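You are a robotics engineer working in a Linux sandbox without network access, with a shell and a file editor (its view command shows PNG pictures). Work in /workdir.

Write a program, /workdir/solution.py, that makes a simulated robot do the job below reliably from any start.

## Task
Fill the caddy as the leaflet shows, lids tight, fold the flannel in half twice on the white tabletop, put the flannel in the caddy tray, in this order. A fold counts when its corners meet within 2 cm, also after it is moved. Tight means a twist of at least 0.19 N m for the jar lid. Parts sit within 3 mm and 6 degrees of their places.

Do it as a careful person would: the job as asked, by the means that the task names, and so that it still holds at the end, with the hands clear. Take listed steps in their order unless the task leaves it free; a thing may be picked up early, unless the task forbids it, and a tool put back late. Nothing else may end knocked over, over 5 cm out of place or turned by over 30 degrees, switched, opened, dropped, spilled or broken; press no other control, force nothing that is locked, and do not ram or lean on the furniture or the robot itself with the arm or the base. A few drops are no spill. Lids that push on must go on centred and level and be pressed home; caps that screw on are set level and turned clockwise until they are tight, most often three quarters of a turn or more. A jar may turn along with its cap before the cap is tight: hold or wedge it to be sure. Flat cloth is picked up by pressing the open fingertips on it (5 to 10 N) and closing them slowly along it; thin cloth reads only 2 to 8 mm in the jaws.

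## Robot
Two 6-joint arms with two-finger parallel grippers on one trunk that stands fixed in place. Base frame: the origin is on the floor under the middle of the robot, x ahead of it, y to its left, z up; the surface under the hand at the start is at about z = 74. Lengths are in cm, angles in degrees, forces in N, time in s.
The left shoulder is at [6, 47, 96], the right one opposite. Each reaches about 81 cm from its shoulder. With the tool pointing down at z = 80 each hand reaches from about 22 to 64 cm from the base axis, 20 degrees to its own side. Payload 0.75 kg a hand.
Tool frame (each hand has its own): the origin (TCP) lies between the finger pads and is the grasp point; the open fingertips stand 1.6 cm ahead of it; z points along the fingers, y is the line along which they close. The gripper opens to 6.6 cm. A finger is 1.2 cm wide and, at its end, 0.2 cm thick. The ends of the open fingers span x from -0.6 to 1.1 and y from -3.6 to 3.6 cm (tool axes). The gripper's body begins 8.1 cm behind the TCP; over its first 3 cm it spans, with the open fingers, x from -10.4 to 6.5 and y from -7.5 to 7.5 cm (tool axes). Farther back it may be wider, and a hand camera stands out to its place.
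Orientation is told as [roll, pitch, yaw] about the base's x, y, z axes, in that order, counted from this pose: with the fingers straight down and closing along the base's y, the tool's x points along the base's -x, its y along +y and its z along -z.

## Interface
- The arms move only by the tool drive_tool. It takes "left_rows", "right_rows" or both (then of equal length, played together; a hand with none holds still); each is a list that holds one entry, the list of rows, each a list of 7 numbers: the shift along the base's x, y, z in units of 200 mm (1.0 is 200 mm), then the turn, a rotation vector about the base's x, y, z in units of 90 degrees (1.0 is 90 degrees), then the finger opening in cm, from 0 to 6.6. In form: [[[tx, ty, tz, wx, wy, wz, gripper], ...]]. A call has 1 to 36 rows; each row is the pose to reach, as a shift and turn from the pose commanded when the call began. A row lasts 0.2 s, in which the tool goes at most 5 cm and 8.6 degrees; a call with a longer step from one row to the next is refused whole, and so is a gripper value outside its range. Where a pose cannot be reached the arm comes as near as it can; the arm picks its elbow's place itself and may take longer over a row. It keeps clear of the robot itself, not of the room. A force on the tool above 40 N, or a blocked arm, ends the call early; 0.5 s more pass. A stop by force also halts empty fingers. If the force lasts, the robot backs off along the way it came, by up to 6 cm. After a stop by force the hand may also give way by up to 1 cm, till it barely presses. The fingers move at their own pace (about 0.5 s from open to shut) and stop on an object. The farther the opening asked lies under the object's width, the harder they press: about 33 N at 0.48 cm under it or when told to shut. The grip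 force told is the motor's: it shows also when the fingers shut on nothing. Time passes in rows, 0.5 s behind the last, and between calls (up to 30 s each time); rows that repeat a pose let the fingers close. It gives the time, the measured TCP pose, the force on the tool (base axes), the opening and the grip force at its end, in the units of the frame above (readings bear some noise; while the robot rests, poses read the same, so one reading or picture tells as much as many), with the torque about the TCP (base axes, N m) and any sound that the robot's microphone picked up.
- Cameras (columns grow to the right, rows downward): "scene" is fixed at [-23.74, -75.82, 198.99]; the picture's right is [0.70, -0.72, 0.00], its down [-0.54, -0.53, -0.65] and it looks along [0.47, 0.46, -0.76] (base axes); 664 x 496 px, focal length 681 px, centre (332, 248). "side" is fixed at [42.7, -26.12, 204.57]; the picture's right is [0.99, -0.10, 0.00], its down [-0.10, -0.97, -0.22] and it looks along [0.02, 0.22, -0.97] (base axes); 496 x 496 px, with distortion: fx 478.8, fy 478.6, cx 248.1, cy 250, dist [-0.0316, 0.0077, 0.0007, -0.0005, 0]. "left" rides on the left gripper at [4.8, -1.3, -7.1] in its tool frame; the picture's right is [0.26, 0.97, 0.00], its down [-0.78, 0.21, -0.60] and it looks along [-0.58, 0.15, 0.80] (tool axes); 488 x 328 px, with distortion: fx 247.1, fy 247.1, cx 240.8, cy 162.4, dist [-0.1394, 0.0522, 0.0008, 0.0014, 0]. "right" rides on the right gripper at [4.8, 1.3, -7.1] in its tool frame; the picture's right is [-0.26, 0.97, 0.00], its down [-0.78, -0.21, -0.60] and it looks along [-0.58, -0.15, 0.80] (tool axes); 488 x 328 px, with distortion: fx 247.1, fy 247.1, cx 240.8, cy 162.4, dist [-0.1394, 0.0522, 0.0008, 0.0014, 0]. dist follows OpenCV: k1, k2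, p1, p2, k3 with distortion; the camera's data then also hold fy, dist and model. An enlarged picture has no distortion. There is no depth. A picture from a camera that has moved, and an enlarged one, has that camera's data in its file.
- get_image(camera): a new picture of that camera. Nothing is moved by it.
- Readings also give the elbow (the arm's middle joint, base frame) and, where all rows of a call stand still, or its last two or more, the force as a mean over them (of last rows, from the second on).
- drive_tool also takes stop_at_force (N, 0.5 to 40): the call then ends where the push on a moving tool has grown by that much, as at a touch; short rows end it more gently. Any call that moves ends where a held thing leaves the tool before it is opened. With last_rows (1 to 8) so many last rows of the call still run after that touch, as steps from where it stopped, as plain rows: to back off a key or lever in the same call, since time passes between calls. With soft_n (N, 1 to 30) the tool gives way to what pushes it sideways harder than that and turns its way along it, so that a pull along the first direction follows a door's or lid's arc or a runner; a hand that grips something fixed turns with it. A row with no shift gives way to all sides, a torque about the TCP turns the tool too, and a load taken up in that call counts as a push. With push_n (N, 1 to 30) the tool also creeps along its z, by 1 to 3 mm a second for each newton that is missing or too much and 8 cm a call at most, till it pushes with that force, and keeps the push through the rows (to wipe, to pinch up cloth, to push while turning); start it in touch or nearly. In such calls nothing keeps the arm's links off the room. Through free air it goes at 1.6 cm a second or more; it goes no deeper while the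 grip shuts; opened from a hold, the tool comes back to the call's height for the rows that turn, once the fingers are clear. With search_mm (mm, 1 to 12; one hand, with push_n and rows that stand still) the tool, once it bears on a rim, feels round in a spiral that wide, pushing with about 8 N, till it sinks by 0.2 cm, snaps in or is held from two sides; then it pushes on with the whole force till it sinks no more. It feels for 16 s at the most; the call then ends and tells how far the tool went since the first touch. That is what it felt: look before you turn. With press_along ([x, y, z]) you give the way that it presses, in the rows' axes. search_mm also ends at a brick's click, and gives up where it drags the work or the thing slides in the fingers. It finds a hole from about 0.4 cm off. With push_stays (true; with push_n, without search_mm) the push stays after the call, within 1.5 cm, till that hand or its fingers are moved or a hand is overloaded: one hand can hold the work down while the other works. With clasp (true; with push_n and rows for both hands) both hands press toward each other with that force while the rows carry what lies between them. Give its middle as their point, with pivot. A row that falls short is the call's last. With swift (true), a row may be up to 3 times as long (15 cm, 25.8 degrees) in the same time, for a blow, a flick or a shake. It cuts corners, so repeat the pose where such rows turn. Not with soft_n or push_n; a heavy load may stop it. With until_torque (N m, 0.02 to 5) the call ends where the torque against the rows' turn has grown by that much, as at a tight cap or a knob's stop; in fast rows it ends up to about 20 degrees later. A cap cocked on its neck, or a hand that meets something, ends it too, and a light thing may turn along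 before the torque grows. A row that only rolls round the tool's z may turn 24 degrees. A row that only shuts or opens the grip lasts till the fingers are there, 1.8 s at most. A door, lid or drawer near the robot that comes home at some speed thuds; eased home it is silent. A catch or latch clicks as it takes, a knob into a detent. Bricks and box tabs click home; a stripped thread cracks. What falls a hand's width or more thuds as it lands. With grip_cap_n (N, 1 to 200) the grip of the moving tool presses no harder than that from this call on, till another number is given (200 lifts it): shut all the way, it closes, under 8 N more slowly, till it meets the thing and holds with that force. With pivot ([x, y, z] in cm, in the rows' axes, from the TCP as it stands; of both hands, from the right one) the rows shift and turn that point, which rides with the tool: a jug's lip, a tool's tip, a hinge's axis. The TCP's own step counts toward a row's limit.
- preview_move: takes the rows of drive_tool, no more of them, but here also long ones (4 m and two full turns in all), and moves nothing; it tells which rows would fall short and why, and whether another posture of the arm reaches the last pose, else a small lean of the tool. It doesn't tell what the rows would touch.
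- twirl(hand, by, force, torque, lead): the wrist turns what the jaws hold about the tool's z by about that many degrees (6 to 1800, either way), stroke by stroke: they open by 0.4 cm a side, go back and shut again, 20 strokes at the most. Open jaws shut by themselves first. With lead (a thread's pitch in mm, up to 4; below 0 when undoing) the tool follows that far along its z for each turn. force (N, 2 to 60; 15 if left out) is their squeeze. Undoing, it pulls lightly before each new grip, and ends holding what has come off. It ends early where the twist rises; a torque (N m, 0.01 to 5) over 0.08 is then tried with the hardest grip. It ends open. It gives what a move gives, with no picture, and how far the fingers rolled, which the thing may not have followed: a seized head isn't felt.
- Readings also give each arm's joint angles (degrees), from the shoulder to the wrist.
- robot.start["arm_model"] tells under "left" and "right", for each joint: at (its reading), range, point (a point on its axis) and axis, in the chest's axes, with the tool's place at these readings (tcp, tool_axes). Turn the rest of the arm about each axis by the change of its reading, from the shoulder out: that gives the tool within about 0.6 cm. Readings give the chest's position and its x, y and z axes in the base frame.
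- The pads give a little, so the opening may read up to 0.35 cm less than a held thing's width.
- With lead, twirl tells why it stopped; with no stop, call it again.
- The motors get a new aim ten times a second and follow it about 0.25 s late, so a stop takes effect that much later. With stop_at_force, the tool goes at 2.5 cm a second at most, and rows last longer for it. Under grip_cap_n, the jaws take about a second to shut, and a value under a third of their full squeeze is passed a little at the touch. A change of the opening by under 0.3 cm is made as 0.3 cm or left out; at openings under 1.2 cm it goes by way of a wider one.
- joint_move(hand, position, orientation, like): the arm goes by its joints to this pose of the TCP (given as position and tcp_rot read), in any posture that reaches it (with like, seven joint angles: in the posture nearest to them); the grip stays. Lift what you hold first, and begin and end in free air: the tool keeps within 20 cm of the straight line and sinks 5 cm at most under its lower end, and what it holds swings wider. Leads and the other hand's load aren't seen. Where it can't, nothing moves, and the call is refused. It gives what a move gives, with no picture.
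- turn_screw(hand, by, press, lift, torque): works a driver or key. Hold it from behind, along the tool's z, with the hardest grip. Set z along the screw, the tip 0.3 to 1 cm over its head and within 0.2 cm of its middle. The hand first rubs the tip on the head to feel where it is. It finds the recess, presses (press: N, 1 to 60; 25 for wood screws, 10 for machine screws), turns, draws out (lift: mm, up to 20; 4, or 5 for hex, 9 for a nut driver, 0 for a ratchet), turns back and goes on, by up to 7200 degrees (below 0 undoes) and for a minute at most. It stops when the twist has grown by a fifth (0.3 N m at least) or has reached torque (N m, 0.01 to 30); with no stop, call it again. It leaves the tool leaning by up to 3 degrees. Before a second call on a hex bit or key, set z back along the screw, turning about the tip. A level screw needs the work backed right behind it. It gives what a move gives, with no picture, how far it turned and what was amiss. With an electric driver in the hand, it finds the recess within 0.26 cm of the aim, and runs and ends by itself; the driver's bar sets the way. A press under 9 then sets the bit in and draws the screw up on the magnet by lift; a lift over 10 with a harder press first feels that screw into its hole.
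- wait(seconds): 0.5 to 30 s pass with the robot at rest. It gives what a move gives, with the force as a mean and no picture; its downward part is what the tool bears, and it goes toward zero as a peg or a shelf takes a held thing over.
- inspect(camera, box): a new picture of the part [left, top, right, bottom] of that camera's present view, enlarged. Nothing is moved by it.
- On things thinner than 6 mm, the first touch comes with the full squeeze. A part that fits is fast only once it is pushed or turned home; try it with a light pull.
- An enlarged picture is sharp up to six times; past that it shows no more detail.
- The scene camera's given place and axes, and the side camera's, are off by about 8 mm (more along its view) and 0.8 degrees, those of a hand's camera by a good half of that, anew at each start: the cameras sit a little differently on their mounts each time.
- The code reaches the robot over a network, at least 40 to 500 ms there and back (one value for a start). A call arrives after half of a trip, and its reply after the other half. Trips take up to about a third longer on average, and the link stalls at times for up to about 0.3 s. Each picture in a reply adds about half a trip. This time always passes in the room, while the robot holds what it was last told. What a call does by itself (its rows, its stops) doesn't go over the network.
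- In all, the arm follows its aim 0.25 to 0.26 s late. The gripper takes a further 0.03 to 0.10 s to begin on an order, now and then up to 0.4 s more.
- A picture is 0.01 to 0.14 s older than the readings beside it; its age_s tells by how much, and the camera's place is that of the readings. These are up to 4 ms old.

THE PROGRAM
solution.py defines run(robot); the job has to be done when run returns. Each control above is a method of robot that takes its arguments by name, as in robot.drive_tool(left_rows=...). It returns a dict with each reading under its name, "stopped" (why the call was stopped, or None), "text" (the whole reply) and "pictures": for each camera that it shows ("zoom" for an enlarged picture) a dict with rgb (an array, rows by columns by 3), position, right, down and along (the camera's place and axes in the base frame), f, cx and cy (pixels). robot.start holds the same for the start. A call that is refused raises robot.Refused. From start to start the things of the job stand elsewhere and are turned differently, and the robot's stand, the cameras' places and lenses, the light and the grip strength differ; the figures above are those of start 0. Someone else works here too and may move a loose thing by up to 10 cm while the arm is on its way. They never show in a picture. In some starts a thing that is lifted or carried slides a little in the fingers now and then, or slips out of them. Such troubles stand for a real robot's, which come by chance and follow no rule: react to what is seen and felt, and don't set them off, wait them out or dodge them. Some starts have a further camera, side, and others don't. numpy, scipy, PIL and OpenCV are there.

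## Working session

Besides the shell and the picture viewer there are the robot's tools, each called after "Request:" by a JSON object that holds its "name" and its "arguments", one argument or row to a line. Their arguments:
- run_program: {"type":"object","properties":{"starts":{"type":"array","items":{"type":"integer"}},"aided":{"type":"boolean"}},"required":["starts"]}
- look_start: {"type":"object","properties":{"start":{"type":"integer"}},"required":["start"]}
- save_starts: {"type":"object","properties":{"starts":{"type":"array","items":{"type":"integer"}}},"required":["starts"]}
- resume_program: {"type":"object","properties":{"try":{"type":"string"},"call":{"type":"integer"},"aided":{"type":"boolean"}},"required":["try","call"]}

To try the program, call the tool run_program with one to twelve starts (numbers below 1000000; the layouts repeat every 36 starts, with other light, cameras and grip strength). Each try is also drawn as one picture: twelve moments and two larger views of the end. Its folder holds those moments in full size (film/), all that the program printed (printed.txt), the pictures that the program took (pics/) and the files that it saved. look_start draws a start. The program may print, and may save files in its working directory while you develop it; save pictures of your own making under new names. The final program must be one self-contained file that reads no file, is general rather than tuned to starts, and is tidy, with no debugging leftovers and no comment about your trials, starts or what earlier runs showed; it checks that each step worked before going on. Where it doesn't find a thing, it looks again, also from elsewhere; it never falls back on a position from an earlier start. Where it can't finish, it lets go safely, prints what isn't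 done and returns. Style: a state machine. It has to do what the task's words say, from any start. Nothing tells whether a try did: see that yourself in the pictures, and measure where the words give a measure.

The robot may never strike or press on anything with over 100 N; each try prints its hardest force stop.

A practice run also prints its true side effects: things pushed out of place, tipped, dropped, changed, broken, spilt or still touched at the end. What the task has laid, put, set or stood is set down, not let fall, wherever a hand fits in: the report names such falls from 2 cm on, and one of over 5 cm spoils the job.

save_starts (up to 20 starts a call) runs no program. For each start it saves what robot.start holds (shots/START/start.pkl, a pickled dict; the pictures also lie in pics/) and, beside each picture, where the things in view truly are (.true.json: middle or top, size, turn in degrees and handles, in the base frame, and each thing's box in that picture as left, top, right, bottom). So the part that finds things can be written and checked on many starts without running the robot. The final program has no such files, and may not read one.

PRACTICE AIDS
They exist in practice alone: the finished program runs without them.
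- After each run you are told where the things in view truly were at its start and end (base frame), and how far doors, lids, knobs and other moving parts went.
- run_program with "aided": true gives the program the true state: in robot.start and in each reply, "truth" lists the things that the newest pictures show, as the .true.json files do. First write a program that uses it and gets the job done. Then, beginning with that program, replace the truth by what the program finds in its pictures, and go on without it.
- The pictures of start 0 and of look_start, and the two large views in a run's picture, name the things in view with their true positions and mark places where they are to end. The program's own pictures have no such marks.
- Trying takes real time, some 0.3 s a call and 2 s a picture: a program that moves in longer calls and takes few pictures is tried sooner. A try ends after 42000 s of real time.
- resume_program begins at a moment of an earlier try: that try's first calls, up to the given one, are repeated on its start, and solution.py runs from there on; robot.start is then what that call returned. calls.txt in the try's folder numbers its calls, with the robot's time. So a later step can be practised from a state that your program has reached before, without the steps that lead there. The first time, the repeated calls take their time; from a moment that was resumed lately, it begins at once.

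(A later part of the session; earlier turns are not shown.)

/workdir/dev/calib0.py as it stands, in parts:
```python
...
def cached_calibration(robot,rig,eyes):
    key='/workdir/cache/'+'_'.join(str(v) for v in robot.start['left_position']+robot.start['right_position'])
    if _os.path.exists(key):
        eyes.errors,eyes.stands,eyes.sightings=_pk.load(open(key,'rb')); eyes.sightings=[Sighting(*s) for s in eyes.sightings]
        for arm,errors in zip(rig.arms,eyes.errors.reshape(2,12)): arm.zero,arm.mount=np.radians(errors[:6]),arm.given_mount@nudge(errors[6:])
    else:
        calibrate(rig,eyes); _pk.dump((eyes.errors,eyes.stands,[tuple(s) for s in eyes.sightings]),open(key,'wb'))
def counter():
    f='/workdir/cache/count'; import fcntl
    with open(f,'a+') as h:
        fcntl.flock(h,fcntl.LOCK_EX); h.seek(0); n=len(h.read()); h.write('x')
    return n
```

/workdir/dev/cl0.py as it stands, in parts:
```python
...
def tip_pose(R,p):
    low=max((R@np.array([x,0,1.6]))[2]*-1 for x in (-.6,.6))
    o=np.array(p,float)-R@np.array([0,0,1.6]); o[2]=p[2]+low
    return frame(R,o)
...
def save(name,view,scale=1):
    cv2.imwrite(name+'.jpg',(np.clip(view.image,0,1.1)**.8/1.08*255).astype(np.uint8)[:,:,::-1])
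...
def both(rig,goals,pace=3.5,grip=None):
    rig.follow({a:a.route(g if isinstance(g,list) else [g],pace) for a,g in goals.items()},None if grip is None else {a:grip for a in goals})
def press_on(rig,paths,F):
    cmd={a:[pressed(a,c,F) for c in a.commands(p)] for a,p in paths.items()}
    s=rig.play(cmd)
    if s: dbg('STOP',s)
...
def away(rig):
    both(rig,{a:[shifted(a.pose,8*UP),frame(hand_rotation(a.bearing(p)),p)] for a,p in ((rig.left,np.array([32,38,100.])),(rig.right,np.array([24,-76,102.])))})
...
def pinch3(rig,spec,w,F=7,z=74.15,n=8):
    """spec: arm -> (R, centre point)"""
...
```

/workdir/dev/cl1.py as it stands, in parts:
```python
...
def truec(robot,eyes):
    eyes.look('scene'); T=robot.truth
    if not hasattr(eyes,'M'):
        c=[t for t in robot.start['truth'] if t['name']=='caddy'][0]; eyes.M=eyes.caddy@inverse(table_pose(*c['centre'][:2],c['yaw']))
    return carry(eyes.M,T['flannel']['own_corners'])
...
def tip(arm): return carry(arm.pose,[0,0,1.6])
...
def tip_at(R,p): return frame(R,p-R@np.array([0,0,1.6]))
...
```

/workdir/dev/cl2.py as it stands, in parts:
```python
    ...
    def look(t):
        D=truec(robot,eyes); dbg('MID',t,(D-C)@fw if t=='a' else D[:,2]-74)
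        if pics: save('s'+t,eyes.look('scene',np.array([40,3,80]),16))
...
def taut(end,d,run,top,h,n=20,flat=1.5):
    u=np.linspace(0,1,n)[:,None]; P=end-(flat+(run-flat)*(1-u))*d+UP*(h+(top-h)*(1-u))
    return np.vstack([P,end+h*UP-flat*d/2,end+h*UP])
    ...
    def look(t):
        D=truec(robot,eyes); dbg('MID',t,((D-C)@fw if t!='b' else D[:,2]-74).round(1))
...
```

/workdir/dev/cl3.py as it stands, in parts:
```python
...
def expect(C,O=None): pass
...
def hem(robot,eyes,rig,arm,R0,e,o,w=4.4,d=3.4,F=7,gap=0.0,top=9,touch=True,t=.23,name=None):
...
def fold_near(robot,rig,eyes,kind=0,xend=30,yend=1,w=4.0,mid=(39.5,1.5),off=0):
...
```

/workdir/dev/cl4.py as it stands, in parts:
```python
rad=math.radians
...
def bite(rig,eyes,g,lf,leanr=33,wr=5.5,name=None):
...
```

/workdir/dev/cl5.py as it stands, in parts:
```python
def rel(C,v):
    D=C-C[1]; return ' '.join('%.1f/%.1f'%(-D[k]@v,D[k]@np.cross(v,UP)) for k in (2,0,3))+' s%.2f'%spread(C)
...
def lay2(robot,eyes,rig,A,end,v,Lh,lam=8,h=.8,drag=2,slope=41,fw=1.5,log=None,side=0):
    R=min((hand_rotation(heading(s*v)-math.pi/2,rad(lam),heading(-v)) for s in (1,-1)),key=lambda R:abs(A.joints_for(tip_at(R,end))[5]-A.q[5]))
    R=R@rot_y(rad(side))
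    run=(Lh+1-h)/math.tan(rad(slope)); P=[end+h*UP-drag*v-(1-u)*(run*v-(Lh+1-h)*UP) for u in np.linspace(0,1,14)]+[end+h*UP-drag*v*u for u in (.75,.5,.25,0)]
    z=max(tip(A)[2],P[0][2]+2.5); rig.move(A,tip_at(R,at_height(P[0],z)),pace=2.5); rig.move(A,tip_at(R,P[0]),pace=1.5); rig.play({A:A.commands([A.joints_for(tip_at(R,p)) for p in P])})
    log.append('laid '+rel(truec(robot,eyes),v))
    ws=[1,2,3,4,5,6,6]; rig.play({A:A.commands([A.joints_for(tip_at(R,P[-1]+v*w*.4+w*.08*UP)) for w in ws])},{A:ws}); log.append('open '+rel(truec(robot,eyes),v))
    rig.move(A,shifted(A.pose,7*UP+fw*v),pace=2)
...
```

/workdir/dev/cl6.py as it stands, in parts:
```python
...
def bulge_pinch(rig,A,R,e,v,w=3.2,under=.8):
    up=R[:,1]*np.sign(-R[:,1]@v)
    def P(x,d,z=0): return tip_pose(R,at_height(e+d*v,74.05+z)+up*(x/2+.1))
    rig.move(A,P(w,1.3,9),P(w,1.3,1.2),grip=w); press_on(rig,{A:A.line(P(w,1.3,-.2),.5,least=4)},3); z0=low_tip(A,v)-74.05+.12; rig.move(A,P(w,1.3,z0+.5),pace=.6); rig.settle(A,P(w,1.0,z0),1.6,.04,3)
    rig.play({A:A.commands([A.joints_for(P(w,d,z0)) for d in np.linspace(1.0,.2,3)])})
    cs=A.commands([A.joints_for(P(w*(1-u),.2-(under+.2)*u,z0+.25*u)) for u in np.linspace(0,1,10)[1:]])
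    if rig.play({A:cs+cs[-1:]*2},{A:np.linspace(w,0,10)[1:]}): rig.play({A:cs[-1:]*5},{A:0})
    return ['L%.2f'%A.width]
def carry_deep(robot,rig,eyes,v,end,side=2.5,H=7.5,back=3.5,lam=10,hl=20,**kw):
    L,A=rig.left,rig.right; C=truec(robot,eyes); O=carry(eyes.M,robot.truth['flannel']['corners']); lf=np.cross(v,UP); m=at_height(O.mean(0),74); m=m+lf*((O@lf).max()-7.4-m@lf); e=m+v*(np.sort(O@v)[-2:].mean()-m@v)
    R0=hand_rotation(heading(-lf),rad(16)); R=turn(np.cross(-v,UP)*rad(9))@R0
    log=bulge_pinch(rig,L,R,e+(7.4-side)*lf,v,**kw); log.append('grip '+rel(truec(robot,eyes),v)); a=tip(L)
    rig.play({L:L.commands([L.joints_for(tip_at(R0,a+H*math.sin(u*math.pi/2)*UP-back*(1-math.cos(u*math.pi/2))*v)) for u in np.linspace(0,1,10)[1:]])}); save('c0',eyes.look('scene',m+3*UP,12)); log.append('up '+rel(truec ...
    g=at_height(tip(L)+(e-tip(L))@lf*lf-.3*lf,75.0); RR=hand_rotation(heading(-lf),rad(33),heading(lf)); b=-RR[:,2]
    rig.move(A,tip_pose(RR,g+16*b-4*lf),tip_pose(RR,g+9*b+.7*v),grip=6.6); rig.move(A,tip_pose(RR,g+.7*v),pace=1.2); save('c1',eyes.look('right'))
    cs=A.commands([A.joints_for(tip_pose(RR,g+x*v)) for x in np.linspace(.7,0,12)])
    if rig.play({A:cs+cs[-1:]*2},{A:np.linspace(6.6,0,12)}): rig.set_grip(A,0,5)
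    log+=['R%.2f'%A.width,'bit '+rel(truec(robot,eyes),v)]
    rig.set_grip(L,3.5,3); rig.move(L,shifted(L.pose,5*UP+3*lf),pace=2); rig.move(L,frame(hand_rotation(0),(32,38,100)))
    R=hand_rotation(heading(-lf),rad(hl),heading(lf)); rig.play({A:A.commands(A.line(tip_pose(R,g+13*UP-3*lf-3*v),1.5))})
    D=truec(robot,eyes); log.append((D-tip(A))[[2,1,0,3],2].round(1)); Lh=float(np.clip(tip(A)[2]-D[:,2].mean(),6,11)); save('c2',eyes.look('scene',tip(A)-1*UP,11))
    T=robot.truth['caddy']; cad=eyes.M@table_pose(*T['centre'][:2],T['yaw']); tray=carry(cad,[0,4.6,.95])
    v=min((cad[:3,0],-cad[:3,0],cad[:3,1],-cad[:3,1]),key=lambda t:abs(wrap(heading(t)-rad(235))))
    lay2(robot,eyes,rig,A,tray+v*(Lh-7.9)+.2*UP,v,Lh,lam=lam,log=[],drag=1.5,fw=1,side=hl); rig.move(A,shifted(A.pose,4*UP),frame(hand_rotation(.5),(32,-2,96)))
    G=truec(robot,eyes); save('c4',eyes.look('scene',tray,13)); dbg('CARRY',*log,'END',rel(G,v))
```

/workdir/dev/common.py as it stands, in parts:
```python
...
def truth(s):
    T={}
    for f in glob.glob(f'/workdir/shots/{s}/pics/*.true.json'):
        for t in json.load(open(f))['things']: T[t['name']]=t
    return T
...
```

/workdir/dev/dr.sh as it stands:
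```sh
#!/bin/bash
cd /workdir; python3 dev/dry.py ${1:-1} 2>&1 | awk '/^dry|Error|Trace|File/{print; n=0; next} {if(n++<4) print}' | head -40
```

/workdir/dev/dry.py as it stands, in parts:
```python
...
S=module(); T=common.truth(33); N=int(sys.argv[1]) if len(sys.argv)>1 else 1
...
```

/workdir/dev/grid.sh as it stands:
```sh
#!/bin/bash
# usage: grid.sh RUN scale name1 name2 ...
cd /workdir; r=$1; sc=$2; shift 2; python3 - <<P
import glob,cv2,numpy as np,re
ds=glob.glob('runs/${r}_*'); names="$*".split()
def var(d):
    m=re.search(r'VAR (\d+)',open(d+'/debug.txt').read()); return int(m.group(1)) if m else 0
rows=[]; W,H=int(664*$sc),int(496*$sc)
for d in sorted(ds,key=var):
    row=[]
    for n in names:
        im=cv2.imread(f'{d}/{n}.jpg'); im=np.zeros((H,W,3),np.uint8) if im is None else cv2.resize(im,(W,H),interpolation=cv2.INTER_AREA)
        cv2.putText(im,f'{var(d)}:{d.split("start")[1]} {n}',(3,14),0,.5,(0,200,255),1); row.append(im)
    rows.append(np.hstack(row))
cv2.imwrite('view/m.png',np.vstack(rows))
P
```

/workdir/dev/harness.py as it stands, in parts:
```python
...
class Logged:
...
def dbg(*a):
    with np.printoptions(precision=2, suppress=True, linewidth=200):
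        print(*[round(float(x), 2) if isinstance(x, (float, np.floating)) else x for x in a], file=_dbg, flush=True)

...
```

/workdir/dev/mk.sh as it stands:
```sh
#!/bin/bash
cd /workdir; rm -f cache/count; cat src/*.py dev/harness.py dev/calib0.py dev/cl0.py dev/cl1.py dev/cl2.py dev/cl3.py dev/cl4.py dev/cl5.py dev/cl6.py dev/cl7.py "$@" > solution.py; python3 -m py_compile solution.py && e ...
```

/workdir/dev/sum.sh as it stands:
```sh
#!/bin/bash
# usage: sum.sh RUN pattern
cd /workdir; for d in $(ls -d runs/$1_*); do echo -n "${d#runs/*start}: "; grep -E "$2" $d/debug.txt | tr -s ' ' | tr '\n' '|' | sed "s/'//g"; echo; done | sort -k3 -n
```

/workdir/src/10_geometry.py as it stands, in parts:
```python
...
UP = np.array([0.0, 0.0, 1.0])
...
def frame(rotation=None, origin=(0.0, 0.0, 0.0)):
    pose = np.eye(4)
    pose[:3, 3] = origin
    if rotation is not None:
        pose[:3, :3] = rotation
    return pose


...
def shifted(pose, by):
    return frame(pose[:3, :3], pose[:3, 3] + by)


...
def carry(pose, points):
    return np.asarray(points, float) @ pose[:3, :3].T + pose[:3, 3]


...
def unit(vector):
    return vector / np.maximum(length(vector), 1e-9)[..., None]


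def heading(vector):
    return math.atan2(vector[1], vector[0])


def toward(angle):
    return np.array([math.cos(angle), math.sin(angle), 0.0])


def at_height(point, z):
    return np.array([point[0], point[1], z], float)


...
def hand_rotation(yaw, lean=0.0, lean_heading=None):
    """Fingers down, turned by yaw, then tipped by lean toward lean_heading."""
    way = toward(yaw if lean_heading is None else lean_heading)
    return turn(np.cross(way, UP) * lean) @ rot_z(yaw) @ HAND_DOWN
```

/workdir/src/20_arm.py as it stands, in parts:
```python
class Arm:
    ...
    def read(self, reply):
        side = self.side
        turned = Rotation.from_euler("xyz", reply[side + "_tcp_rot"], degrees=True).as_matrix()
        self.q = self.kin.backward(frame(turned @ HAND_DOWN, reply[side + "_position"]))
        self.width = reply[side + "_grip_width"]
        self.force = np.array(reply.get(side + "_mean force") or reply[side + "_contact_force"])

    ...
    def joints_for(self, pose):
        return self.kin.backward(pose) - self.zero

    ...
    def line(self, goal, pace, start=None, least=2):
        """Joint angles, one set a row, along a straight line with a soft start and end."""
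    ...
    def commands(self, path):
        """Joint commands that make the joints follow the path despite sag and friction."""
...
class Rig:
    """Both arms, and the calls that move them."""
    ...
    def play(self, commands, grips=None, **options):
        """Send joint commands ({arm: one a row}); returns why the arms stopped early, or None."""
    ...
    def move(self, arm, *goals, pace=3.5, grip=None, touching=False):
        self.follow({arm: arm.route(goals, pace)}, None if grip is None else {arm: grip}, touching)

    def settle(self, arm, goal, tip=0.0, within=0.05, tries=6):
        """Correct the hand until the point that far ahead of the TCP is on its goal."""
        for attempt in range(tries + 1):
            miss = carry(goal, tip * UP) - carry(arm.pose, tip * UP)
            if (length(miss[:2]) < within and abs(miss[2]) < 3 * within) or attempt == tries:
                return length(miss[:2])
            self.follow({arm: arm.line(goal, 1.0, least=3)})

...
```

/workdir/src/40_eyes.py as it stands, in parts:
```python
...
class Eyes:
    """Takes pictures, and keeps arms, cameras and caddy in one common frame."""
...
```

```bash
cd /workdir && cat > dev/cl8.py <<'E'
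def push_x(robot,rig,eyes,m,fw,p=1.6,stop=4.2,F=9,w=2.5):
    L,Rr=rig.left,rig.right; lf=np.cross(UP,fw); S={L:1,Rr:-1}; span=stop+p+w/2
    RS={k:hand_rotation(heading(s*lf),rad(30),heading(-s*lf)) for k,s in S.items()}
    def P(k,x,z=0,y=.8): return tip_pose(RS[k],at_height(m+S[k]*(x*fw+y*lf),74.22+z))
    both(rig,{k:[P(k,span,9,7),P(k,span,1.5)] for k in S},grip=w)
    press_on(rig,{k:k.line(P(k,span),.6,least=4) for k in S},F)
    press_on(rig,{k:[k.joints_for(P(k,x)) for x in np.linspace(span,span-p-.15,8)] for k in S},F)
    both(rig,{k:[P(k,span-p,1.5),P(k,span-p,7,10)] for k in S},2)
def saddle(robot,rig,eyes,C,p=1.6,d=1.7,lean=45,off=1.0,w=4.5,xend=32,rise=1.5):
    L,Rr=rig.left,rig.right; S={L:1,Rr:-1}; fw=unit(at_height(C[3]+C[0]-C[2]-C[1],0)); lf=np.cross(UP,fw); m=at_height(C.mean(0),74); O=carry(eyes.M,robot.truth['flannel']['corners'])
    half=7.45; m=m+half*lf+off*fw; push_x(robot,rig,eyes,m,fw,p); E=truec(robot,eyes); log=['push',((E-C)@fw).round(1)]; m=m+((E-C).mean(0)@fw)*fw
    RS={k:hand_rotation(heading(fw),rad(lean),heading(-s*lf)) for k,s in S.items()}
    def P(k,c,x,R=None):
        R=RS[k] if R is None else R; up=R[:,1]*np.sign(R[2,1]); return tip_at(R,c+up*(x/2+.1))
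    def at(k,dd,z): return at_height(m+S[k]*(half-dd)*lf,74+z)
    both(rig,{k:[P(k,at(k,-5,8),w),P(k,at(k,-1.5,1.6),w)] for k in S},grip=w)
    for k in S: rig.settle(k,P(k,at(k,-.6,.9),w),1.6,.1,2)
    save('t0',eyes.look('scene',m+2*UP,12)); save('r0',eyes.look('right')); save('l0',eyes.look('left'))
    both(rig,{k:P(k,at(k,d,.5),w) for k in S},.8); save('r1',eyes.look('right')); save('l1',eyes.look('left'))
    us=np.linspace(0,1,10)[1:]; cs={k:k.commands([k.joints_for(P(k,at(k,d,.5+rise*u),w*(1-u))) for u in us]) for k in S}
    if rig.play({k:c+c[-1:]*2 for k,c in cs.items()},{k:w*(1-us) for k in S}): rig.play({k:c[-1:]*5 for k,c in cs.items()},{k:0 for k in S})
    log.append('W%.2f/%.2f'%(L.width,Rr.width)); save('t1',eyes.look('scene',m+2*UP,12))
    rig.play({k:k.commands(k.line(P(k,at(k,d-.4,16),0),1.5)) for k in S}); D=truec(robot,eyes); log.append((D-tip(Rr))[[2,1,0,3],2].round(1)); save('t3',eyes.look('scene',m+9*UP,14))
    R2={k:hand_rotation(0,rad(lean),heading(-s*Y)) for k,s in S.items()}; end={k:np.array([xend,m[1]+s*(half-d+.4),74.15]) for k,s in S.items()}
    T={k:taut(end[k],-X,18,14,.6) for k in S}
    both(rig,{k:P(k,T[k][0]+2*UP,0,R2[k]) for k in S},1.5); rig.play({k:k.commands([k.joints_for(P(k,c,0,R2[k])) for c in T[k]]) for k in S}); log.append('laid '+rel(truec(robot,eyes),-X))
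    ws=[.6,1.2,1.8,2.4,2.4,2.4,2.4,2.4,2.4,2.4]; outs=[0,0,0,0,.3,.9,1.6,2.3,3,3.5]
    rig.play({k:k.commands([k.joints_for(P(k,T[k][-1]+o*(s*Y+.3*UP),x,R2[k])) for x,o in zip(ws,outs)]) for k,s in S.items()},{k:ws for k in S})
    away(rig); v=-X; c=np.array([xend+14,m[1]-7.4,74]); expect([c]*4,[c,c+14.8*v,c+14.8*(Y+v),c+14.8*Y]); G=truec(robot,eyes); save('t4',eyes.look('scene',np.array([xend+7,m[1],74]),12))
    dbg('FOLD2',*log,'END',rel(G,v)); return v,np.array([xend,m[1],74])
E
python3 - <<'E'
s=open('/workdir/dev/cl6.py').read()
s=s.replace("log=bulge_pinch(rig,L,R,e+(7.4-side)*lf,v,**kw); log.append","log=bulge_pinch(rig,L,R,e+(7.4-side)*lf,v,**kw)\n    if L.width<.1: rig.move(L,shifted(L.pose,3*UP),pace=1.5); log+=hem(robot,eyes,rig,L,R0,e+(7.4-side)*lf,v,3.4,2.6,5,.1,9,False,.46)[2:]\n    log.append")
open('/workdir/dev/cl6.py','w').write(s)
E
cat > dev/exp29.py <<'E'
VS=[dict(),dict(p=2.2,d=2.0,lean=50)]
def main(robot):
    robot=Logged(robot); n=counter(); rig=Rig(robot); eyes=Eyes(rig); cached_calibration(robot,rig,eyes); k1=VS[n%len(VS)]; dbg('VAR',n)
    C=fold_near(robot,rig,eyes); v,end=saddle(robot,rig,eyes,C,**k1); carry_deep(robot,rig,eyes,v,end)
E
sed -i 's#dev/cl7.py#dev/cl7.py dev/cl8.py#' dev/mk.sh; dev/mk.sh dev/exp29.py && dev/dr.sh 2
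```

```text
ok
dry 0 done
dry 1 done
```

Request:
{"name": "run_program", "arguments": {
  "starts": [33,69,105,213],
  "aided": true
}}

```text
start 33: the program ran to its end; ended at 166 s after 85 calls; force stops 0; side effects: none; picture: runs/043_start33/film.png
truly, at the start (base frame, cm): caddy middle [46.9, -31.0, 75.5], turned 70.0 degrees; soaking jar middle [32.6, 28.0, 76.8], turned -9.0 degrees; ring sieve middle [32.9, 40.0, 76.3], turned 20.0 degrees; silver wash bottle middle [48.6, 54.4, 78.5], turned 135.0 degrees; eye loupe middle [44.2, 34.2, 76.2], turned -122.0 degrees; ring brush middle [26.3, 32.2, 78.5], turned -59.0 degrees; jar lid middle [54.0, 41.6, 74.7], turned 42.0 degrees; bottle cap middle [50.0, 23.3, 75.0], turned -127.0 degrees; flannel middle [47.0, 6.3, 74.2], its own corners [[30.8, 19.1, 74.1], [33.7, -9.3, 74.3], [63.2, -6.6, 74.1], [60.5, 21.9, 74.1]], 97% lying open; white tabletop top [56.2, 7.5, 74.0], turned -90.0 degrees; caddy tray top [42.6, -29.5, 74.8], turned 70.0 degrees
truly, at the end (base frame, cm): caddy middle [46.9, -31.0, 75.5], turned 70.0 degrees; soaking jar middle [32.6, 28.0, 76.8], turned -9.0 degrees; ring sieve middle [32.9, 40.0, 76.3], turned 20.0 degrees; silver wash bottle middle [48.6, 54.4, 78.5], turned 135.0 degrees; eye loupe middle [44.2, 34.2, 76.2], turned -122.0 degrees; ring brush middle [26.3, 32.2, 78.5], turned -59.0 degrees; jar lid middle [54.0, 41.6, 74.7], turned 42.0 degrees; bottle cap middle [50.0, 23.3, 75.0], turned -127.0 degrees; flannel middle [42.0, -28.0, 75.3], its own corners [[50.5, -25.0, 75.3], [51.3, -22.7, 75.9], [53.0, -25.8, 74.9], [50.6, -25.2, 75.4]], 29% lying open; white tabletop top [56.2, 7.5, 74.0], turned -90.0 degrees; caddy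 tray top [42.6, -29.5, 74.8], turned 70.0 degrees

start 69: the program ran to its end; ended at 174 s after 91 calls; force stops 0; side effects: none; picture: runs/043_start69/film.png
truly, at the start (base frame, cm): caddy middle [46.9, -31.1, 75.5], turned 70.0 degrees; soaking jar middle [32.6, 27.9, 76.8], turned -9.0 degrees; ring sieve middle [32.9, 40.0, 76.3], turned 20.0 degrees; silver wash bottle middle [48.6, 54.3, 78.5], turned 135.0 degrees; eye loupe middle [44.2, 34.2, 76.2], turned -122.0 degrees; ring brush middle [26.3, 32.2, 78.5], turned -59.0 degrees; jar lid middle [54.0, 41.6, 74.7], turned 42.0 degrees; bottle cap middle [50.0, 23.3, 75.0], turned -127.0 degrees; flannel middle [47.0, 6.3, 74.2], its own corners [[30.8, 19.1, 74.1], [33.6, -9.3, 74.3], [63.2, -6.6, 74.1], [60.5, 21.9, 74.1]], 97% lying open; white tabletop top [56.2, 7.5, 74.0], turned -90.0 degrees; caddy tray top [42.6, -29.5, 74.8], turned 70.0 degrees
truly, at the end (base frame, cm): caddy middle [46.9, -31.1, 75.5], turned 70.0 degrees; soaking jar middle [32.6, 27.9, 76.8], turned -9.0 degrees; ring sieve middle [32.9, 40.0, 76.3], turned 20.0 degrees; silver wash bottle middle [48.6, 54.3, 78.5], turned 135.0 degrees; eye loupe middle [44.2, 34.2, 76.2], turned -122.0 degrees; ring brush middle [26.3, 32.2, 78.5], turned -59.0 degrees; jar lid middle [54.0, 41.6, 74.7], turned 42.0 degrees; bottle cap middle [50.0, 23.3, 75.0], turned -127.0 degrees; flannel middle [39.0, 7.2, 74.8], its own corners [[46.9, 8.8, 74.1], [40.8, 8.2, 74.1], [40.2, 8.2, 74.2], [48.8, 4.9, 74.1]], 27% lying open; white tabletop top [56.2, 7.5, 74.0], turned -90.0 degrees; caddy tray top [42.6, -29.5, 74.8], turned 70.0 degrees

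start 105: the program ran to its end; ended at 182 s after 92 calls; force stops 0; side effects: none; picture: runs/043_start105/film.png
truly, at the start (base frame, cm): caddy middle [46.9, -31.1, 75.5], turned 70.0 degrees; soaking jar middle [32.6, 27.9, 76.8], turned -9.0 degrees; ring sieve middle [32.9, 40.0, 76.3], turned 20.0 degrees; silver wash bottle middle [48.6, 54.3, 78.5], turned 135.0 degrees; eye loupe middle [44.2, 34.2, 76.2], turned -122.0 degrees; ring brush middle [26.3, 32.2, 78.5], turned -59.0 degrees; jar lid middle [54.0, 41.6, 74.7], turned 42.0 degrees; bottle cap middle [50.0, 23.3, 75.0], turned -127.0 degrees; flannel middle [47.0, 6.3, 74.2], its own corners [[30.8, 19.1, 74.1], [33.6, -9.3, 74.3], [63.2, -6.6, 74.1], [60.5, 21.9, 74.1]], 97% lying open; white tabletop top [56.2, 7.5, 74.0], turned -90.0 degrees; caddy tray top [42.6, -29.5, 74.8], turned 70.0 degrees
truly, at the end (base frame, cm): caddy middle [46.9, -31.1, 75.5], turned 70.0 degrees; soaking jar middle [32.6, 27.9, 76.8], turned -9.0 degrees; ring sieve middle [32.9, 40.0, 76.3], turned 20.0 degrees; silver wash bottle middle [48.6, 54.3, 78.5], turned 135.0 degrees; eye loupe middle [44.2, 34.2, 76.2], turned -122.0 degrees; ring brush middle [26.3, 32.2, 78.5], turned -59.0 degrees; jar lid middle [54.0, 41.6, 74.7], turned 42.0 degrees; bottle cap middle [50.0, 23.3, 75.0], turned -127.0 degrees; flannel middle [39.2, 7.8, 74.7], its own corners [[47.9, 7.9, 74.1], [41.8, 7.2, 74.1], [41.2, 7.0, 74.3], [48.5, 5.1, 74.8]], 26% lying open; white tabletop top [56.2, 7.5, 74.0], turned -90.0 degrees; caddy tray top [42.5, -29.5, 74.8], turned 70.0 degrees

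start 213: the program ran to its end; ended at 186 s after 92 calls; force stops 0; side effects: none; picture: runs/043_start213/film.png
truly, at the start (base frame, cm): caddy middle [46.9, -31.0, 75.5], turned 70.0 degrees; soaking jar middle [32.6, 28.0, 76.8], turned -9.0 degrees; ring sieve middle [32.9, 40.0, 76.3], turned 20.0 degrees; silver wash bottle middle [48.6, 54.4, 78.5], turned 135.0 degrees; eye loupe middle [44.2, 34.2, 76.2], turned -122.0 degrees; ring brush middle [26.3, 32.2, 78.5], turned -59.0 degrees; jar lid middle [54.0, 41.6, 74.7], turned 42.0 degrees; bottle cap middle [50.0, 23.3, 75.0], turned -127.0 degrees; flannel middle [47.0, 6.3, 74.2], its own corners [[30.8, 19.1, 74.1], [33.7, -9.3, 74.3], [63.2, -6.6, 74.1], [60.5, 21.9, 74.1]], 97% lying open; white tabletop top [56.2, 7.5, 74.0], turned -90.0 degrees; caddy tray top [42.6, -29.5, 74.8], turned 70.0 degrees
truly, at the end (base frame, cm): caddy middle [46.9, -31.1, 75.5], turned 70.0 degrees; soaking jar middle [32.6, 28.0, 76.8], turned -9.0 degrees; ring sieve middle [32.9, 40.0, 76.3], turned 20.0 degrees; silver wash bottle middle [48.6, 54.4, 78.5], turned 135.0 degrees; eye loupe middle [44.2, 34.2, 76.2], turned -122.0 degrees; ring brush middle [26.3, 32.2, 78.5], turned -59.0 degrees; jar lid middle [54.0, 41.6, 74.7], turned 42.0 degrees; bottle cap middle [50.0, 23.3, 75.0], turned -127.0 degrees; flannel middle [43.4, -22.6, 76.3], its own corners [[44.2, -12.2, 77.0], [41.3, -17.0, 74.1], [44.1, -20.4, 74.1], [50.3, -22.6, 78.1]], 29% lying open; white tabletop top [56.2, 7.5, 74.0], turned -90.0 degrees; caddy tray top [42.6, -29.5, 74.8], turned 70.0 degrees
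```

```bash
cd /workdir && dev/sum.sh 043 'VAR|STOP|FOLD2|CARRY|Trouble|Error'; dev/grid.sh 043 0.36 t0 r0 r1 l1 t1 t3 t4 c0
```

```text
69: VAR 0|FOLD2 push [-0.9 1.4 1.5 -0.9] W0.23/0.00 [-15.6 -15.7 -15.7 -15.7] laid -0.6/0.0 6.1/0.6 7.9/-3.4 s9.12 END -0.6/0.0 6.1/0.6 8.0/-3.4 s9.21|CARRY L0.00 W0.00 grip -0.6/0.0 6.1/0.6 8.0/-3.4 s9.21 up -0.6/0.0 6.1/0.6 8.0/-3.4 s9.21 R0.00 bit -0.6/0.0 6.1/0.6 8.0/-3.4 s9.21 [-13.9 -14. -14. -14. ] END -0.2/0.6 2.7/-5.5 -0.4/-8.6 s9.21|
213: VAR 1|FOLD2 push [-1.3 1.8 1.8 -1.2] W0.24/0.00 [-15.7 -15.8 -15.8 -15.8] laid -0.5/-1.0 8.1/1.4 7.7/-3.0 s8.96 END -0.4/-1.0 8.2/1.4 7.9/-3.1 s8.96|CARRY L0.00 W0.00 grip -0.4/-1.0 8.2/1.4 7.9/-3.2 s8.96 up -0.4/-1.0 8.2/1.4 7.9/-3.2 s8.96 R0.19 bit -0.5/-1.0 8.4/1.3 8.3/-3.3 s9.22 [-13.8 -13.9 -13.8 -10.1] END -2.2/-3.8 5.5/-1.1 -2.2/-10.4 s12.11|
105: VAR 2|FOLD2 push [-1. 1.4 1.3 -0.9] W0.25/0.00 [-15.9 -16. -16. -16. ] laid -0.6/-0.2 6.1/0.7 6.8/-2.2 s7.65 END -0.6/-0.2 6.1/0.7 6.7/-2.2 s7.56|CARRY L0.00 W0.00 grip -0.6/-0.2 6.1/0.7 6.7/-2.2 s7.56 up -0.6/-0.2 6.1/0.7 6.7/-2.2 s7.56 R0.00 bit -0.6/-0.2 6.1/0.7 6.7/-2.2 s7.56 [-13. -13.2 -13.2 -12.5] END -0.4/0.5 2.7/-5.5 0.3/-7.0 s7.56|
33: VAR 3|FOLD2 push [-1.3 1.8 1.8 -1.3] W0.28/0.24 [-11.8 -14.7 -10.8 -9.4] laid -4.1/-3.4 -1.9/-0.5 -2.5/-1.4 s5.33 END -4.0/-3.7 -1.7/-0.7 -2.1/-1.6 s5.45|CARRY L0.43 grip -4.2/-3.5 -1.7/-0.4 -2.2/-1.0 s5.47 up -4.5/-3.1 -1.7/0.1 -2.3/-0.5 s5.47 R0.31 bit -3.9/-3.3 -2.1/0.7 -1.7/0.5 s5.11 [-6. -8.1 -5.6 -4.9] END -2.3/-2.7 -2.4/-0.0 -2.6/-0.2 s3.67|
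```

View /workdir/view/m.png

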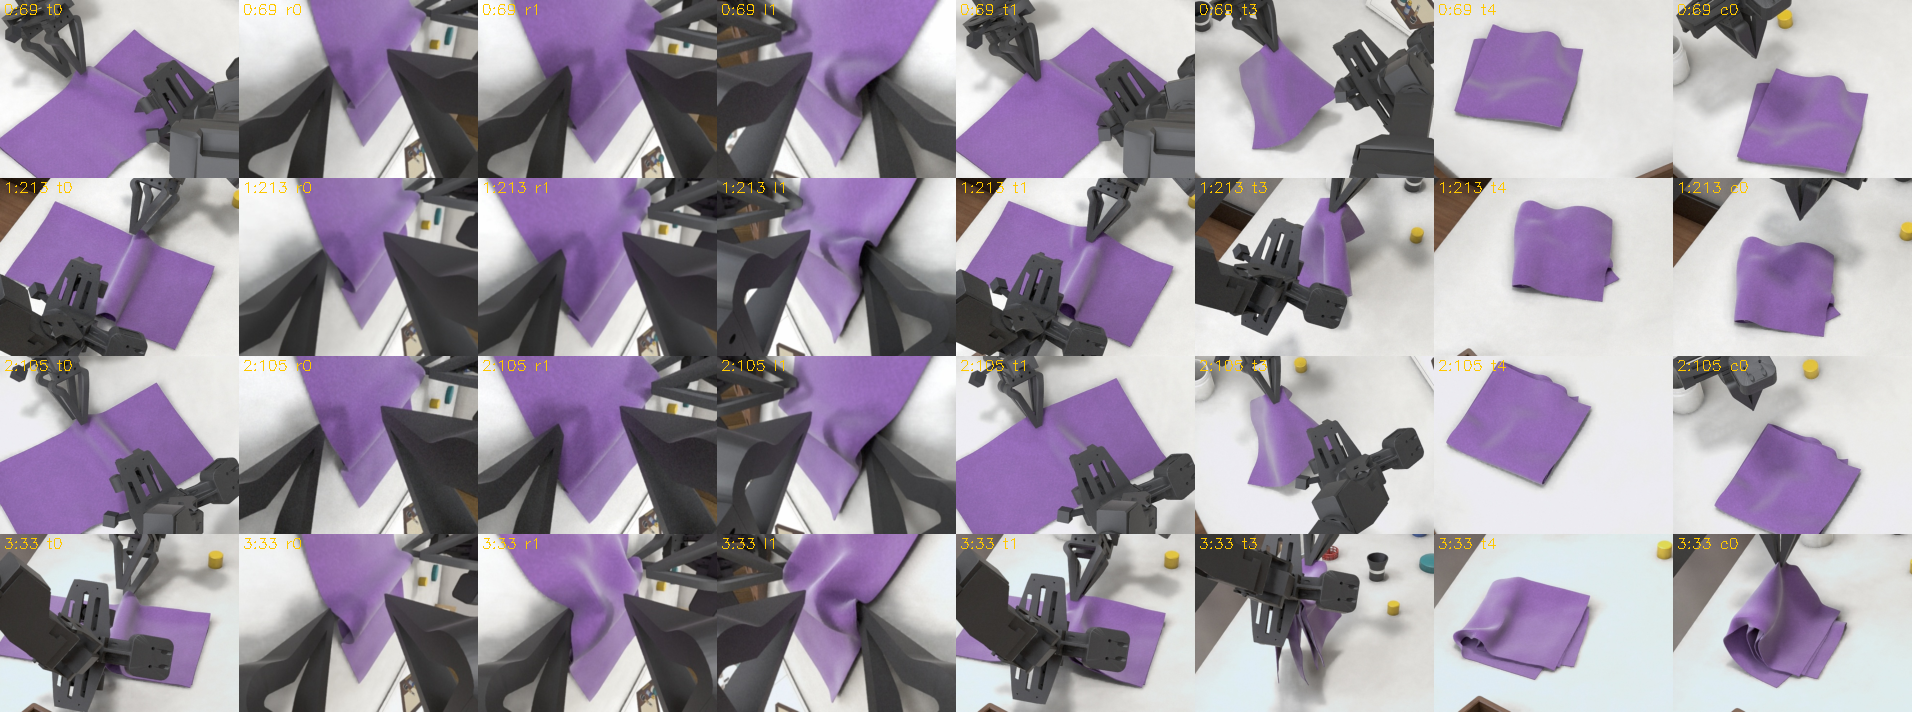

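```bash
cd /workdir; cat >> dev/cl8.py <<'E'
def tent2(robot,rig,eyes,C,p=1.0,w=5.5,F=6,sl=12.0,sr=6.8,H=6,lam=10,v=172,off=.6,zr=.45):
    L,A=rig.left,rig.right; fw=unit(at_height(C[3]+C[0]-C[2]-C[1],0)); lf=np.cross(UP,fw); m=C.mean(0)+off*fw; log=[]; E=C
    if p:
        push_x(robot,rig,eyes,at_height(m+7.45*lf,74),fw,p,4.0); E=truec(robot,eyes); log=['push',((E-C)@fw).round(1)]; m=m+((E-C).mean(0)@fw)*fw
        rig.move(A,frame(hand_rotation(0),(30,-35,100)))
    RL=hand_rotation(heading(lf),rad(18),heading(-lf)); a=at_height(m+sl*lf,74.25); rig.move(L,tip_pose(RL,a+8*UP)); pinch3(rig,{L:(RL,a)},w,F,74.2,11); log+=['L%.2f'%L.width,((truec(robot,eyes)-C)@fw).round(1)]; save('t1',eyes.look('scene',m+7*lf,13))
    rig.play({L:L.commands(L.line(tip_pose(RL,a+H*UP-.8*lf),1.2))}); D=truec(robot,eyes); log.append(((D-C)@fw).round(1)); save('t0',eyes.look('scene',m+6*lf+3*UP,13))
    log+=bite(rig,eyes,at_height(m+sr*lf,74+zr),lf,wr=6.4,name='r0')
    D=truec(robot,eyes); log.append((D-tip(A))[[2,1,0,3],2].round(1)); Lh=float(np.clip(tip(A)[2]-D[:,2].mean(),5,10)); save('t3',eyes.look('scene',tip(A)-1*UP,11))
    v=toward(rad(v)); end=np.array([37,-2.5,74.2]); lay2(robot,eyes,rig,A,end,v,Lh,lam=lam,drag=2.5,slope=41,fw=2.5,log=log); away(rig)
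    lf=np.cross(v,UP); c=end-8*v-7*lf; expect([c]*4,[c,c+14.8*v,c+14.8*(lf+v),c+14.8*lf]); G=truec(robot,eyes); save('t4',eyes.look('scene',end,12))
    dbg('FOLD2',*log,'END',rel(G,v)); return v,end
E
cat > dev/exp30.py <<'E'
VS=[dict(),dict(p=1.6,w=6.6,H=5),dict(p=0,w=6.6,F=5)]
def main(robot):
    robot=Logged(robot); n=counter(); rig=Rig(robot); eyes=Eyes(rig); cached_calibration(robot,rig,eyes); k1=VS[n%len(VS)]; dbg('VAR',n)
    C=fold_near(robot,rig,eyes); v,end=tent2(robot,rig,eyes,C,**k1); carry_deep(robot,rig,eyes,v,end)
E
dev/mk.sh dev/exp30.py && dev/dr.sh 3
```

```text
ok
REACH right [47.5 -4.1 89.4] [ 48.  56.  31.  -6.  89. 143.]
REACH right [49.5 -4.7 89.4] [ 47.  60.  24.  -7.  91. 144.]
REACH right [50.6 -5.2 89.3] [ 46.  60.  24.  -8.  90. 144.]
REACH right [50.5 -5.1 88.5] [ 46.  60.  25.  -8.  88. 144.]
dry 0 done
REACH right [47.5 -4.1 89.4] [ 48.  56.  31.  -6.  89. 143.]
REACH right [49.5 -4.7 89.4] [ 47.  60.  24.  -7.  91. 144.]
REACH right [50.6 -5.2 89.3] [ 46.  60.  24.  -8.  90. 144.]
REACH right [50.5 -5.1 88.5] [ 46.  60.  25.  -8.  88. 144.]
dry 1 done
REACH right [47.5 -4.1 89.1] [ 48.  56.  31.  -6.  88. 144.]
REACH right [49.4 -4.7 89.1] [ 47.  60.  25.  -7.  90. 144.]
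REACH right [50.6 -5.3 89.1] [ 46.  60.  25.  -8.  89. 144.]
REACH right [50.5 -5.1 88.3] [ 46.  60.  26.  -8.  88. 144.]
dry 2 done
```

```bash
cd /workdir && sed -i 's/end=np.array(\[37,-2.5,74.2\])/end=np.array([36,-3.5,74.2])/' dev/cl8.py && dev/mk.sh dev/exp30.py && dev/dr.sh 1
```

```text
ok
REACH right [49.9 -5.9 89.4] [ 46.  55.  34.  -8.  85. 145.]
dry 0 done
```

Request:
{"name": "run_program", "arguments": {
  "starts": [33,69,105,141,177,213],
  "aided": true
}}

```text
start 33: the program ran to its end; ended at 198 s after 99 calls; force stops 0; side effects: none; picture: runs/044_start33/film.png
truly, at the start (base frame, cm): caddy middle [46.9, -31.0, 75.5], turned 70.0 degrees; soaking jar middle [32.6, 28.0, 76.8], turned -9.0 degrees; ring sieve middle [32.9, 40.0, 76.3], turned 20.0 degrees; silver wash bottle middle [48.6, 54.4, 78.5], turned 135.0 degrees; eye loupe middle [44.2, 34.2, 76.2], turned -122.0 degrees; ring brush middle [26.3, 32.2, 78.5], turned -59.0 degrees; jar lid middle [54.0, 41.6, 74.7], turned 42.0 degrees; bottle cap middle [50.0, 23.3, 75.0], turned -127.0 degrees; flannel middle [47.0, 6.3, 74.2], its own corners [[30.8, 19.1, 74.1], [33.7, -9.3, 74.3], [63.2, -6.6, 74.1], [60.5, 21.9, 74.1]], 97% lying open; white tabletop top [56.2, 7.5, 74.0], turned -90.0 degrees; caddy tray top [42.6, -29.5, 74.8], turned 70.0 degrees
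truly, at the end (base frame, cm): caddy middle [46.9, -31.0, 75.5], turned 70.0 degrees; soaking jar middle [32.6, 28.0, 76.8], turned -9.0 degrees; ring sieve middle [32.9, 40.0, 76.3], turned 20.0 degrees; silver wash bottle middle [48.6, 54.4, 78.5], turned 135.0 degrees; eye loupe middle [44.2, 34.2, 76.2], turned -122.0 degrees; ring brush middle [26.3, 32.2, 78.5], turned -59.0 degrees; jar lid middle [54.0, 41.6, 74.7], turned 42.0 degrees; bottle cap middle [50.0, 23.3, 75.0], turned -127.0 degrees; flannel middle [42.4, -26.7, 75.6], its own corners [[52.1, -23.5, 75.0], [52.1, -23.6, 74.9], [52.3, -25.9, 74.9], [50.4, -24.0, 75.4]], 25% lying open; white tabletop top [56.2, 7.5, 74.0], turned -90.0 degrees; caddy tray top [42.6, -29.5, 74.8], turned 70.0 degrees

start 69: the program ran to its end; ended at 207 s after 97 calls; force stops 0; side effects: none; picture: runs/044_start69/film.png
truly, at the start (base frame, cm): caddy middle [46.9, -31.1, 75.5], turned 70.0 degrees; soaking jar middle [32.6, 27.9, 76.8], turned -9.0 degrees; ring sieve middle [32.9, 40.0, 76.3], turned 20.0 degrees; silver wash bottle middle [48.6, 54.3, 78.5], turned 135.0 degrees; eye loupe middle [44.2, 34.2, 76.2], turned -122.0 degrees; ring brush middle [26.3, 32.2, 78.5], turned -59.0 degrees; jar lid middle [54.0, 41.6, 74.7], turned 42.0 degrees; bottle cap middle [50.0, 23.3, 75.0], turned -127.0 degrees; flannel middle [47.0, 6.3, 74.2], its own corners [[30.8, 19.1, 74.1], [33.6, -9.3, 74.3], [63.2, -6.6, 74.1], [60.5, 21.9, 74.1]], 97% lying open; white tabletop top [56.2, 7.5, 74.0], turned -90.0 degrees; caddy tray top [42.6, -29.5, 74.8], turned 70.0 degrees
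truly, at the end (base frame, cm): caddy middle [46.9, -31.1, 75.5], turned 70.0 degrees; soaking jar middle [32.6, 27.9, 76.8], turned -9.0 degrees; ring sieve middle [32.9, 40.0, 76.3], turned 20.0 degrees; silver wash bottle middle [48.6, 54.3, 78.5], turned 135.0 degrees; eye loupe middle [44.2, 34.2, 76.2], turned -122.0 degrees; ring brush middle [26.3, 32.2, 78.5], turned -59.0 degrees; jar lid middle [54.0, 41.6, 74.7], turned 42.0 degrees; bottle cap middle [50.0, 23.3, 75.0], turned -127.0 degrees; flannel middle [42.6, -27.3, 75.7], its own corners [[51.4, -25.8, 75.5], [53.3, -24.4, 75.0], [53.1, -24.1, 74.9], [51.0, -26.9, 75.5]], 24% lying open; white tabletop top [56.2, 7.5, 74.0], turned -90.0 degrees; caddy tray top [42.6, -29.5, 74.8], turned 70.0 degrees

start 105: the program ran to its end; ended at 195 s after 89 calls; force stops 0; side effects: none; picture: runs/044_start105/film.png
truly, at the start (base frame, cm): caddy middle [46.9, -31.1, 75.5], turned 70.0 degrees; soaking jar middle [32.6, 27.9, 76.8], turned -9.0 degrees; ring sieve middle [32.9, 40.0, 76.3], turned 20.0 degrees; silver wash bottle middle [48.6, 54.3, 78.5], turned 135.0 degrees; eye loupe middle [44.2, 34.2, 76.2], turned -122.0 degrees; ring brush middle [26.3, 32.2, 78.5], turned -59.0 degrees; jar lid middle [54.0, 41.6, 74.7], turned 42.0 degrees; bottle cap middle [50.0, 23.3, 75.0], turned -127.0 degrees; flannel middle [47.0, 6.3, 74.2], its own corners [[30.8, 19.1, 74.1], [33.6, -9.3, 74.3], [63.2, -6.6, 74.1], [60.5, 21.9, 74.1]], 97% lying open; white tabletop top [56.2, 7.5, 74.0], turned -90.0 degrees; caddy tray top [42.6, -29.5, 74.8], turned 70.0 degrees
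truly, at the end (base frame, cm): caddy middle [46.9, -31.1, 75.5], turned 70.0 degrees; soaking jar middle [32.6, 27.9, 76.8], turned -9.0 degrees; ring sieve middle [32.9, 40.0, 76.3], turned 20.0 degrees; silver wash bottle middle [48.6, 54.3, 78.5], turned 135.0 degrees; eye loupe middle [44.2, 34.2, 76.2], turned -122.0 degrees; ring brush middle [26.3, 32.2, 78.5], turned -59.0 degrees; jar lid middle [54.0, 41.6, 74.7], turned 42.0 degrees; bottle cap middle [50.0, 23.3, 75.0], turned -127.0 degrees; flannel middle [42.9, -28.3, 75.2], its own corners [[50.9, -24.4, 75.3], [53.2, -24.4, 75.0], [53.4, -24.8, 74.9], [50.8, -24.4, 75.4]], 29% lying open; white tabletop top [56.2, 7.5, 74.0], turned -90.0 degrees; caddy tray top [42.6, -29.5, 74.8], turned 70.0 degrees

start 141: the program ran to its end; ended at 229 s after 103 calls; force stops 0; side effects: none; picture: runs/044_start141/film.png
truly, at the start (base frame, cm): caddy middle [46.9, -31.1, 75.5], turned 70.0 degrees; soaking jar middle [32.6, 27.9, 76.8], turned -9.0 degrees; ring sieve middle [32.9, 40.0, 76.3], turned 20.0 degrees; silver wash bottle middle [48.6, 54.3, 78.5], turned 135.0 degrees; eye loupe middle [44.2, 34.2, 76.2], turned -122.0 degrees; ring brush middle [26.3, 32.2, 78.5], turned -59.0 degrees; jar lid middle [54.0, 41.6, 74.7], turned 42.0 degrees; bottle cap middle [50.0, 23.3, 75.0], turned -127.0 degrees; flannel middle [47.0, 6.3, 74.2], its own corners [[30.8, 19.1, 74.1], [33.6, -9.3, 74.3], [63.2, -6.6, 74.1], [60.5, 21.9, 74.1]], 97% lying open; white tabletop top [56.2, 7.5, 74.0], turned -90.0 degrees; caddy tray top [42.6, -29.5, 74.8], turned 70.0 degrees
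truly, at the end (base frame, cm): caddy middle [46.9, -31.1, 75.5], turned 70.0 degrees; soaking jar middle [32.6, 27.9, 76.8], turned -9.0 degrees; ring sieve middle [32.9, 40.0, 76.3], turned 20.0 degrees; silver wash bottle middle [48.6, 54.3, 78.5], turned 135.0 degrees; eye loupe middle [44.2, 34.2, 76.2], turned -122.0 degrees; ring brush middle [26.3, 32.2, 78.5], turned -59.0 degrees; jar lid middle [54.0, 41.6, 74.7], turned 42.0 degrees; bottle cap middle [50.0, 23.3, 75.0], turned -127.0 degrees; flannel middle [36.5, -3.0, 74.3], its own corners [[38.6, -12.1, 74.5], [40.9, -13.4, 74.1], [38.4, -12.8, 74.1], [38.1, -12.0, 74.6]], 28% lying open; white tabletop top [56.2, 7.5, 74.0], turned -90.0 degrees; caddy tray top [42.6, -29.5, 74.8], turned 70.0 degrees

start 177: the program ran to its end; ended at 205 s after 95 calls; force stops 0; side effects: none; picture: runs/044_start177/film.png
truly, at the start (base frame, cm): caddy middle [46.9, -31.1, 75.5], turned 70.0 degrees; soaking jar middle [32.6, 27.9, 76.8], turned -9.0 degrees; ring sieve middle [32.9, 40.0, 76.3], turned 20.0 degrees; silver wash bottle middle [48.6, 54.3, 78.5], turned 135.0 degrees; eye loupe middle [44.2, 34.2, 76.2], turned -122.0 degrees; ring brush middle [26.3, 32.2, 78.5], turned -59.0 degrees; jar lid middle [54.0, 41.6, 74.7], turned 42.0 degrees; bottle cap middle [50.0, 23.3, 75.0], turned -127.0 degrees; flannel middle [47.0, 6.3, 74.2], its own corners [[30.8, 19.1, 74.1], [33.6, -9.3, 74.3], [63.2, -6.6, 74.1], [60.5, 21.9, 74.1]], 97% lying open; white tabletop top [56.2, 7.5, 74.0], turned -90.0 degrees; caddy tray top [42.6, -29.5, 74.8], turned 70.0 degrees
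truly, at the end (base frame, cm): caddy middle [46.9, -31.1, 75.5], turned 70.0 degrees; soaking jar middle [32.6, 27.9, 76.8], turned -9.0 degrees; ring sieve middle [32.9, 40.0, 76.3], turned 20.0 degrees; silver wash bottle middle [48.6, 54.3, 78.5], turned 135.0 degrees; eye loupe middle [44.2, 34.2, 76.2], turned -122.0 degrees; ring brush middle [26.3, 32.2, 78.5], turned -59.0 degrees; jar lid middle [54.0, 41.6, 74.7], turned 42.0 degrees; bottle cap middle [50.0, 23.3, 75.0], turned -127.0 degrees; flannel middle [39.4, -3.0, 74.6], its own corners [[46.3, -9.8, 74.1], [42.7, -13.3, 74.3], [40.7, -13.3, 74.1], [45.2, -10.3, 74.4]], 29% lying open; white tabletop top [56.2, 7.5, 74.0], turned -90.0 degrees; caddy tray top [42.6, -29.5, 74.8], turned 70.0 degrees

start 213: the program ran to its end; ended at 217 s after 97 calls; force stops 0; side effects: none; picture: runs/044_start213/film.png
truly, at the start (base frame, cm): caddy middle [46.9, -31.0, 75.5], turned 70.0 degrees; soaking jar middle [32.6, 28.0, 76.8], turned -9.0 degrees; ring sieve middle [32.9, 40.0, 76.3], turned 20.0 degrees; silver wash bottle middle [48.6, 54.4, 78.5], turned 135.0 degrees; eye loupe middle [44.2, 34.2, 76.2], turned -122.0 degrees; ring brush middle [26.3, 32.2, 78.5], turned -59.0 degrees; jar lid middle [54.0, 41.6, 74.7], turned 42.0 degrees; bottle cap middle [50.0, 23.3, 75.0], turned -127.0 degrees; flannel middle [47.0, 6.3, 74.2], its own corners [[30.8, 19.1, 74.1], [33.7, -9.3, 74.3], [63.2, -6.6, 74.1], [60.5, 21.9, 74.1]], 97% lying open; white tabletop top [56.2, 7.5, 74.0], turned -90.0 degrees; caddy tray top [42.6, -29.5, 74.8], turned 70.0 degrees
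truly, at the end (base frame, cm): caddy middle [46.9, -31.0, 75.5], turned 70.0 degrees; soaking jar middle [32.6, 28.0, 76.8], turned -9.0 degrees; ring sieve middle [32.9, 40.0, 76.3], turned 20.0 degrees; silver wash bottle middle [48.6, 54.4, 78.5], turned 135.0 degrees; eye loupe middle [44.2, 34.2, 76.2], turned -122.0 degrees; ring brush middle [26.3, 32.2, 78.5], turned -59.0 degrees; jar lid middle [54.0, 41.6, 74.7], turned 42.0 degrees; bottle cap middle [50.0, 23.3, 75.0], turned -127.0 degrees; flannel middle [41.9, -27.9, 75.8], its own corners [[50.7, -25.0, 75.3], [52.3, -24.3, 75.1], [50.1, -24.1, 74.9], [47.9, -22.6, 75.7]], 25% lying open; white tabletop top [56.2, 7.5, 74.0], turned -90.0 degrees; caddy tray top [42.6, -29.5, 74.8], turned 70.0 degrees
```

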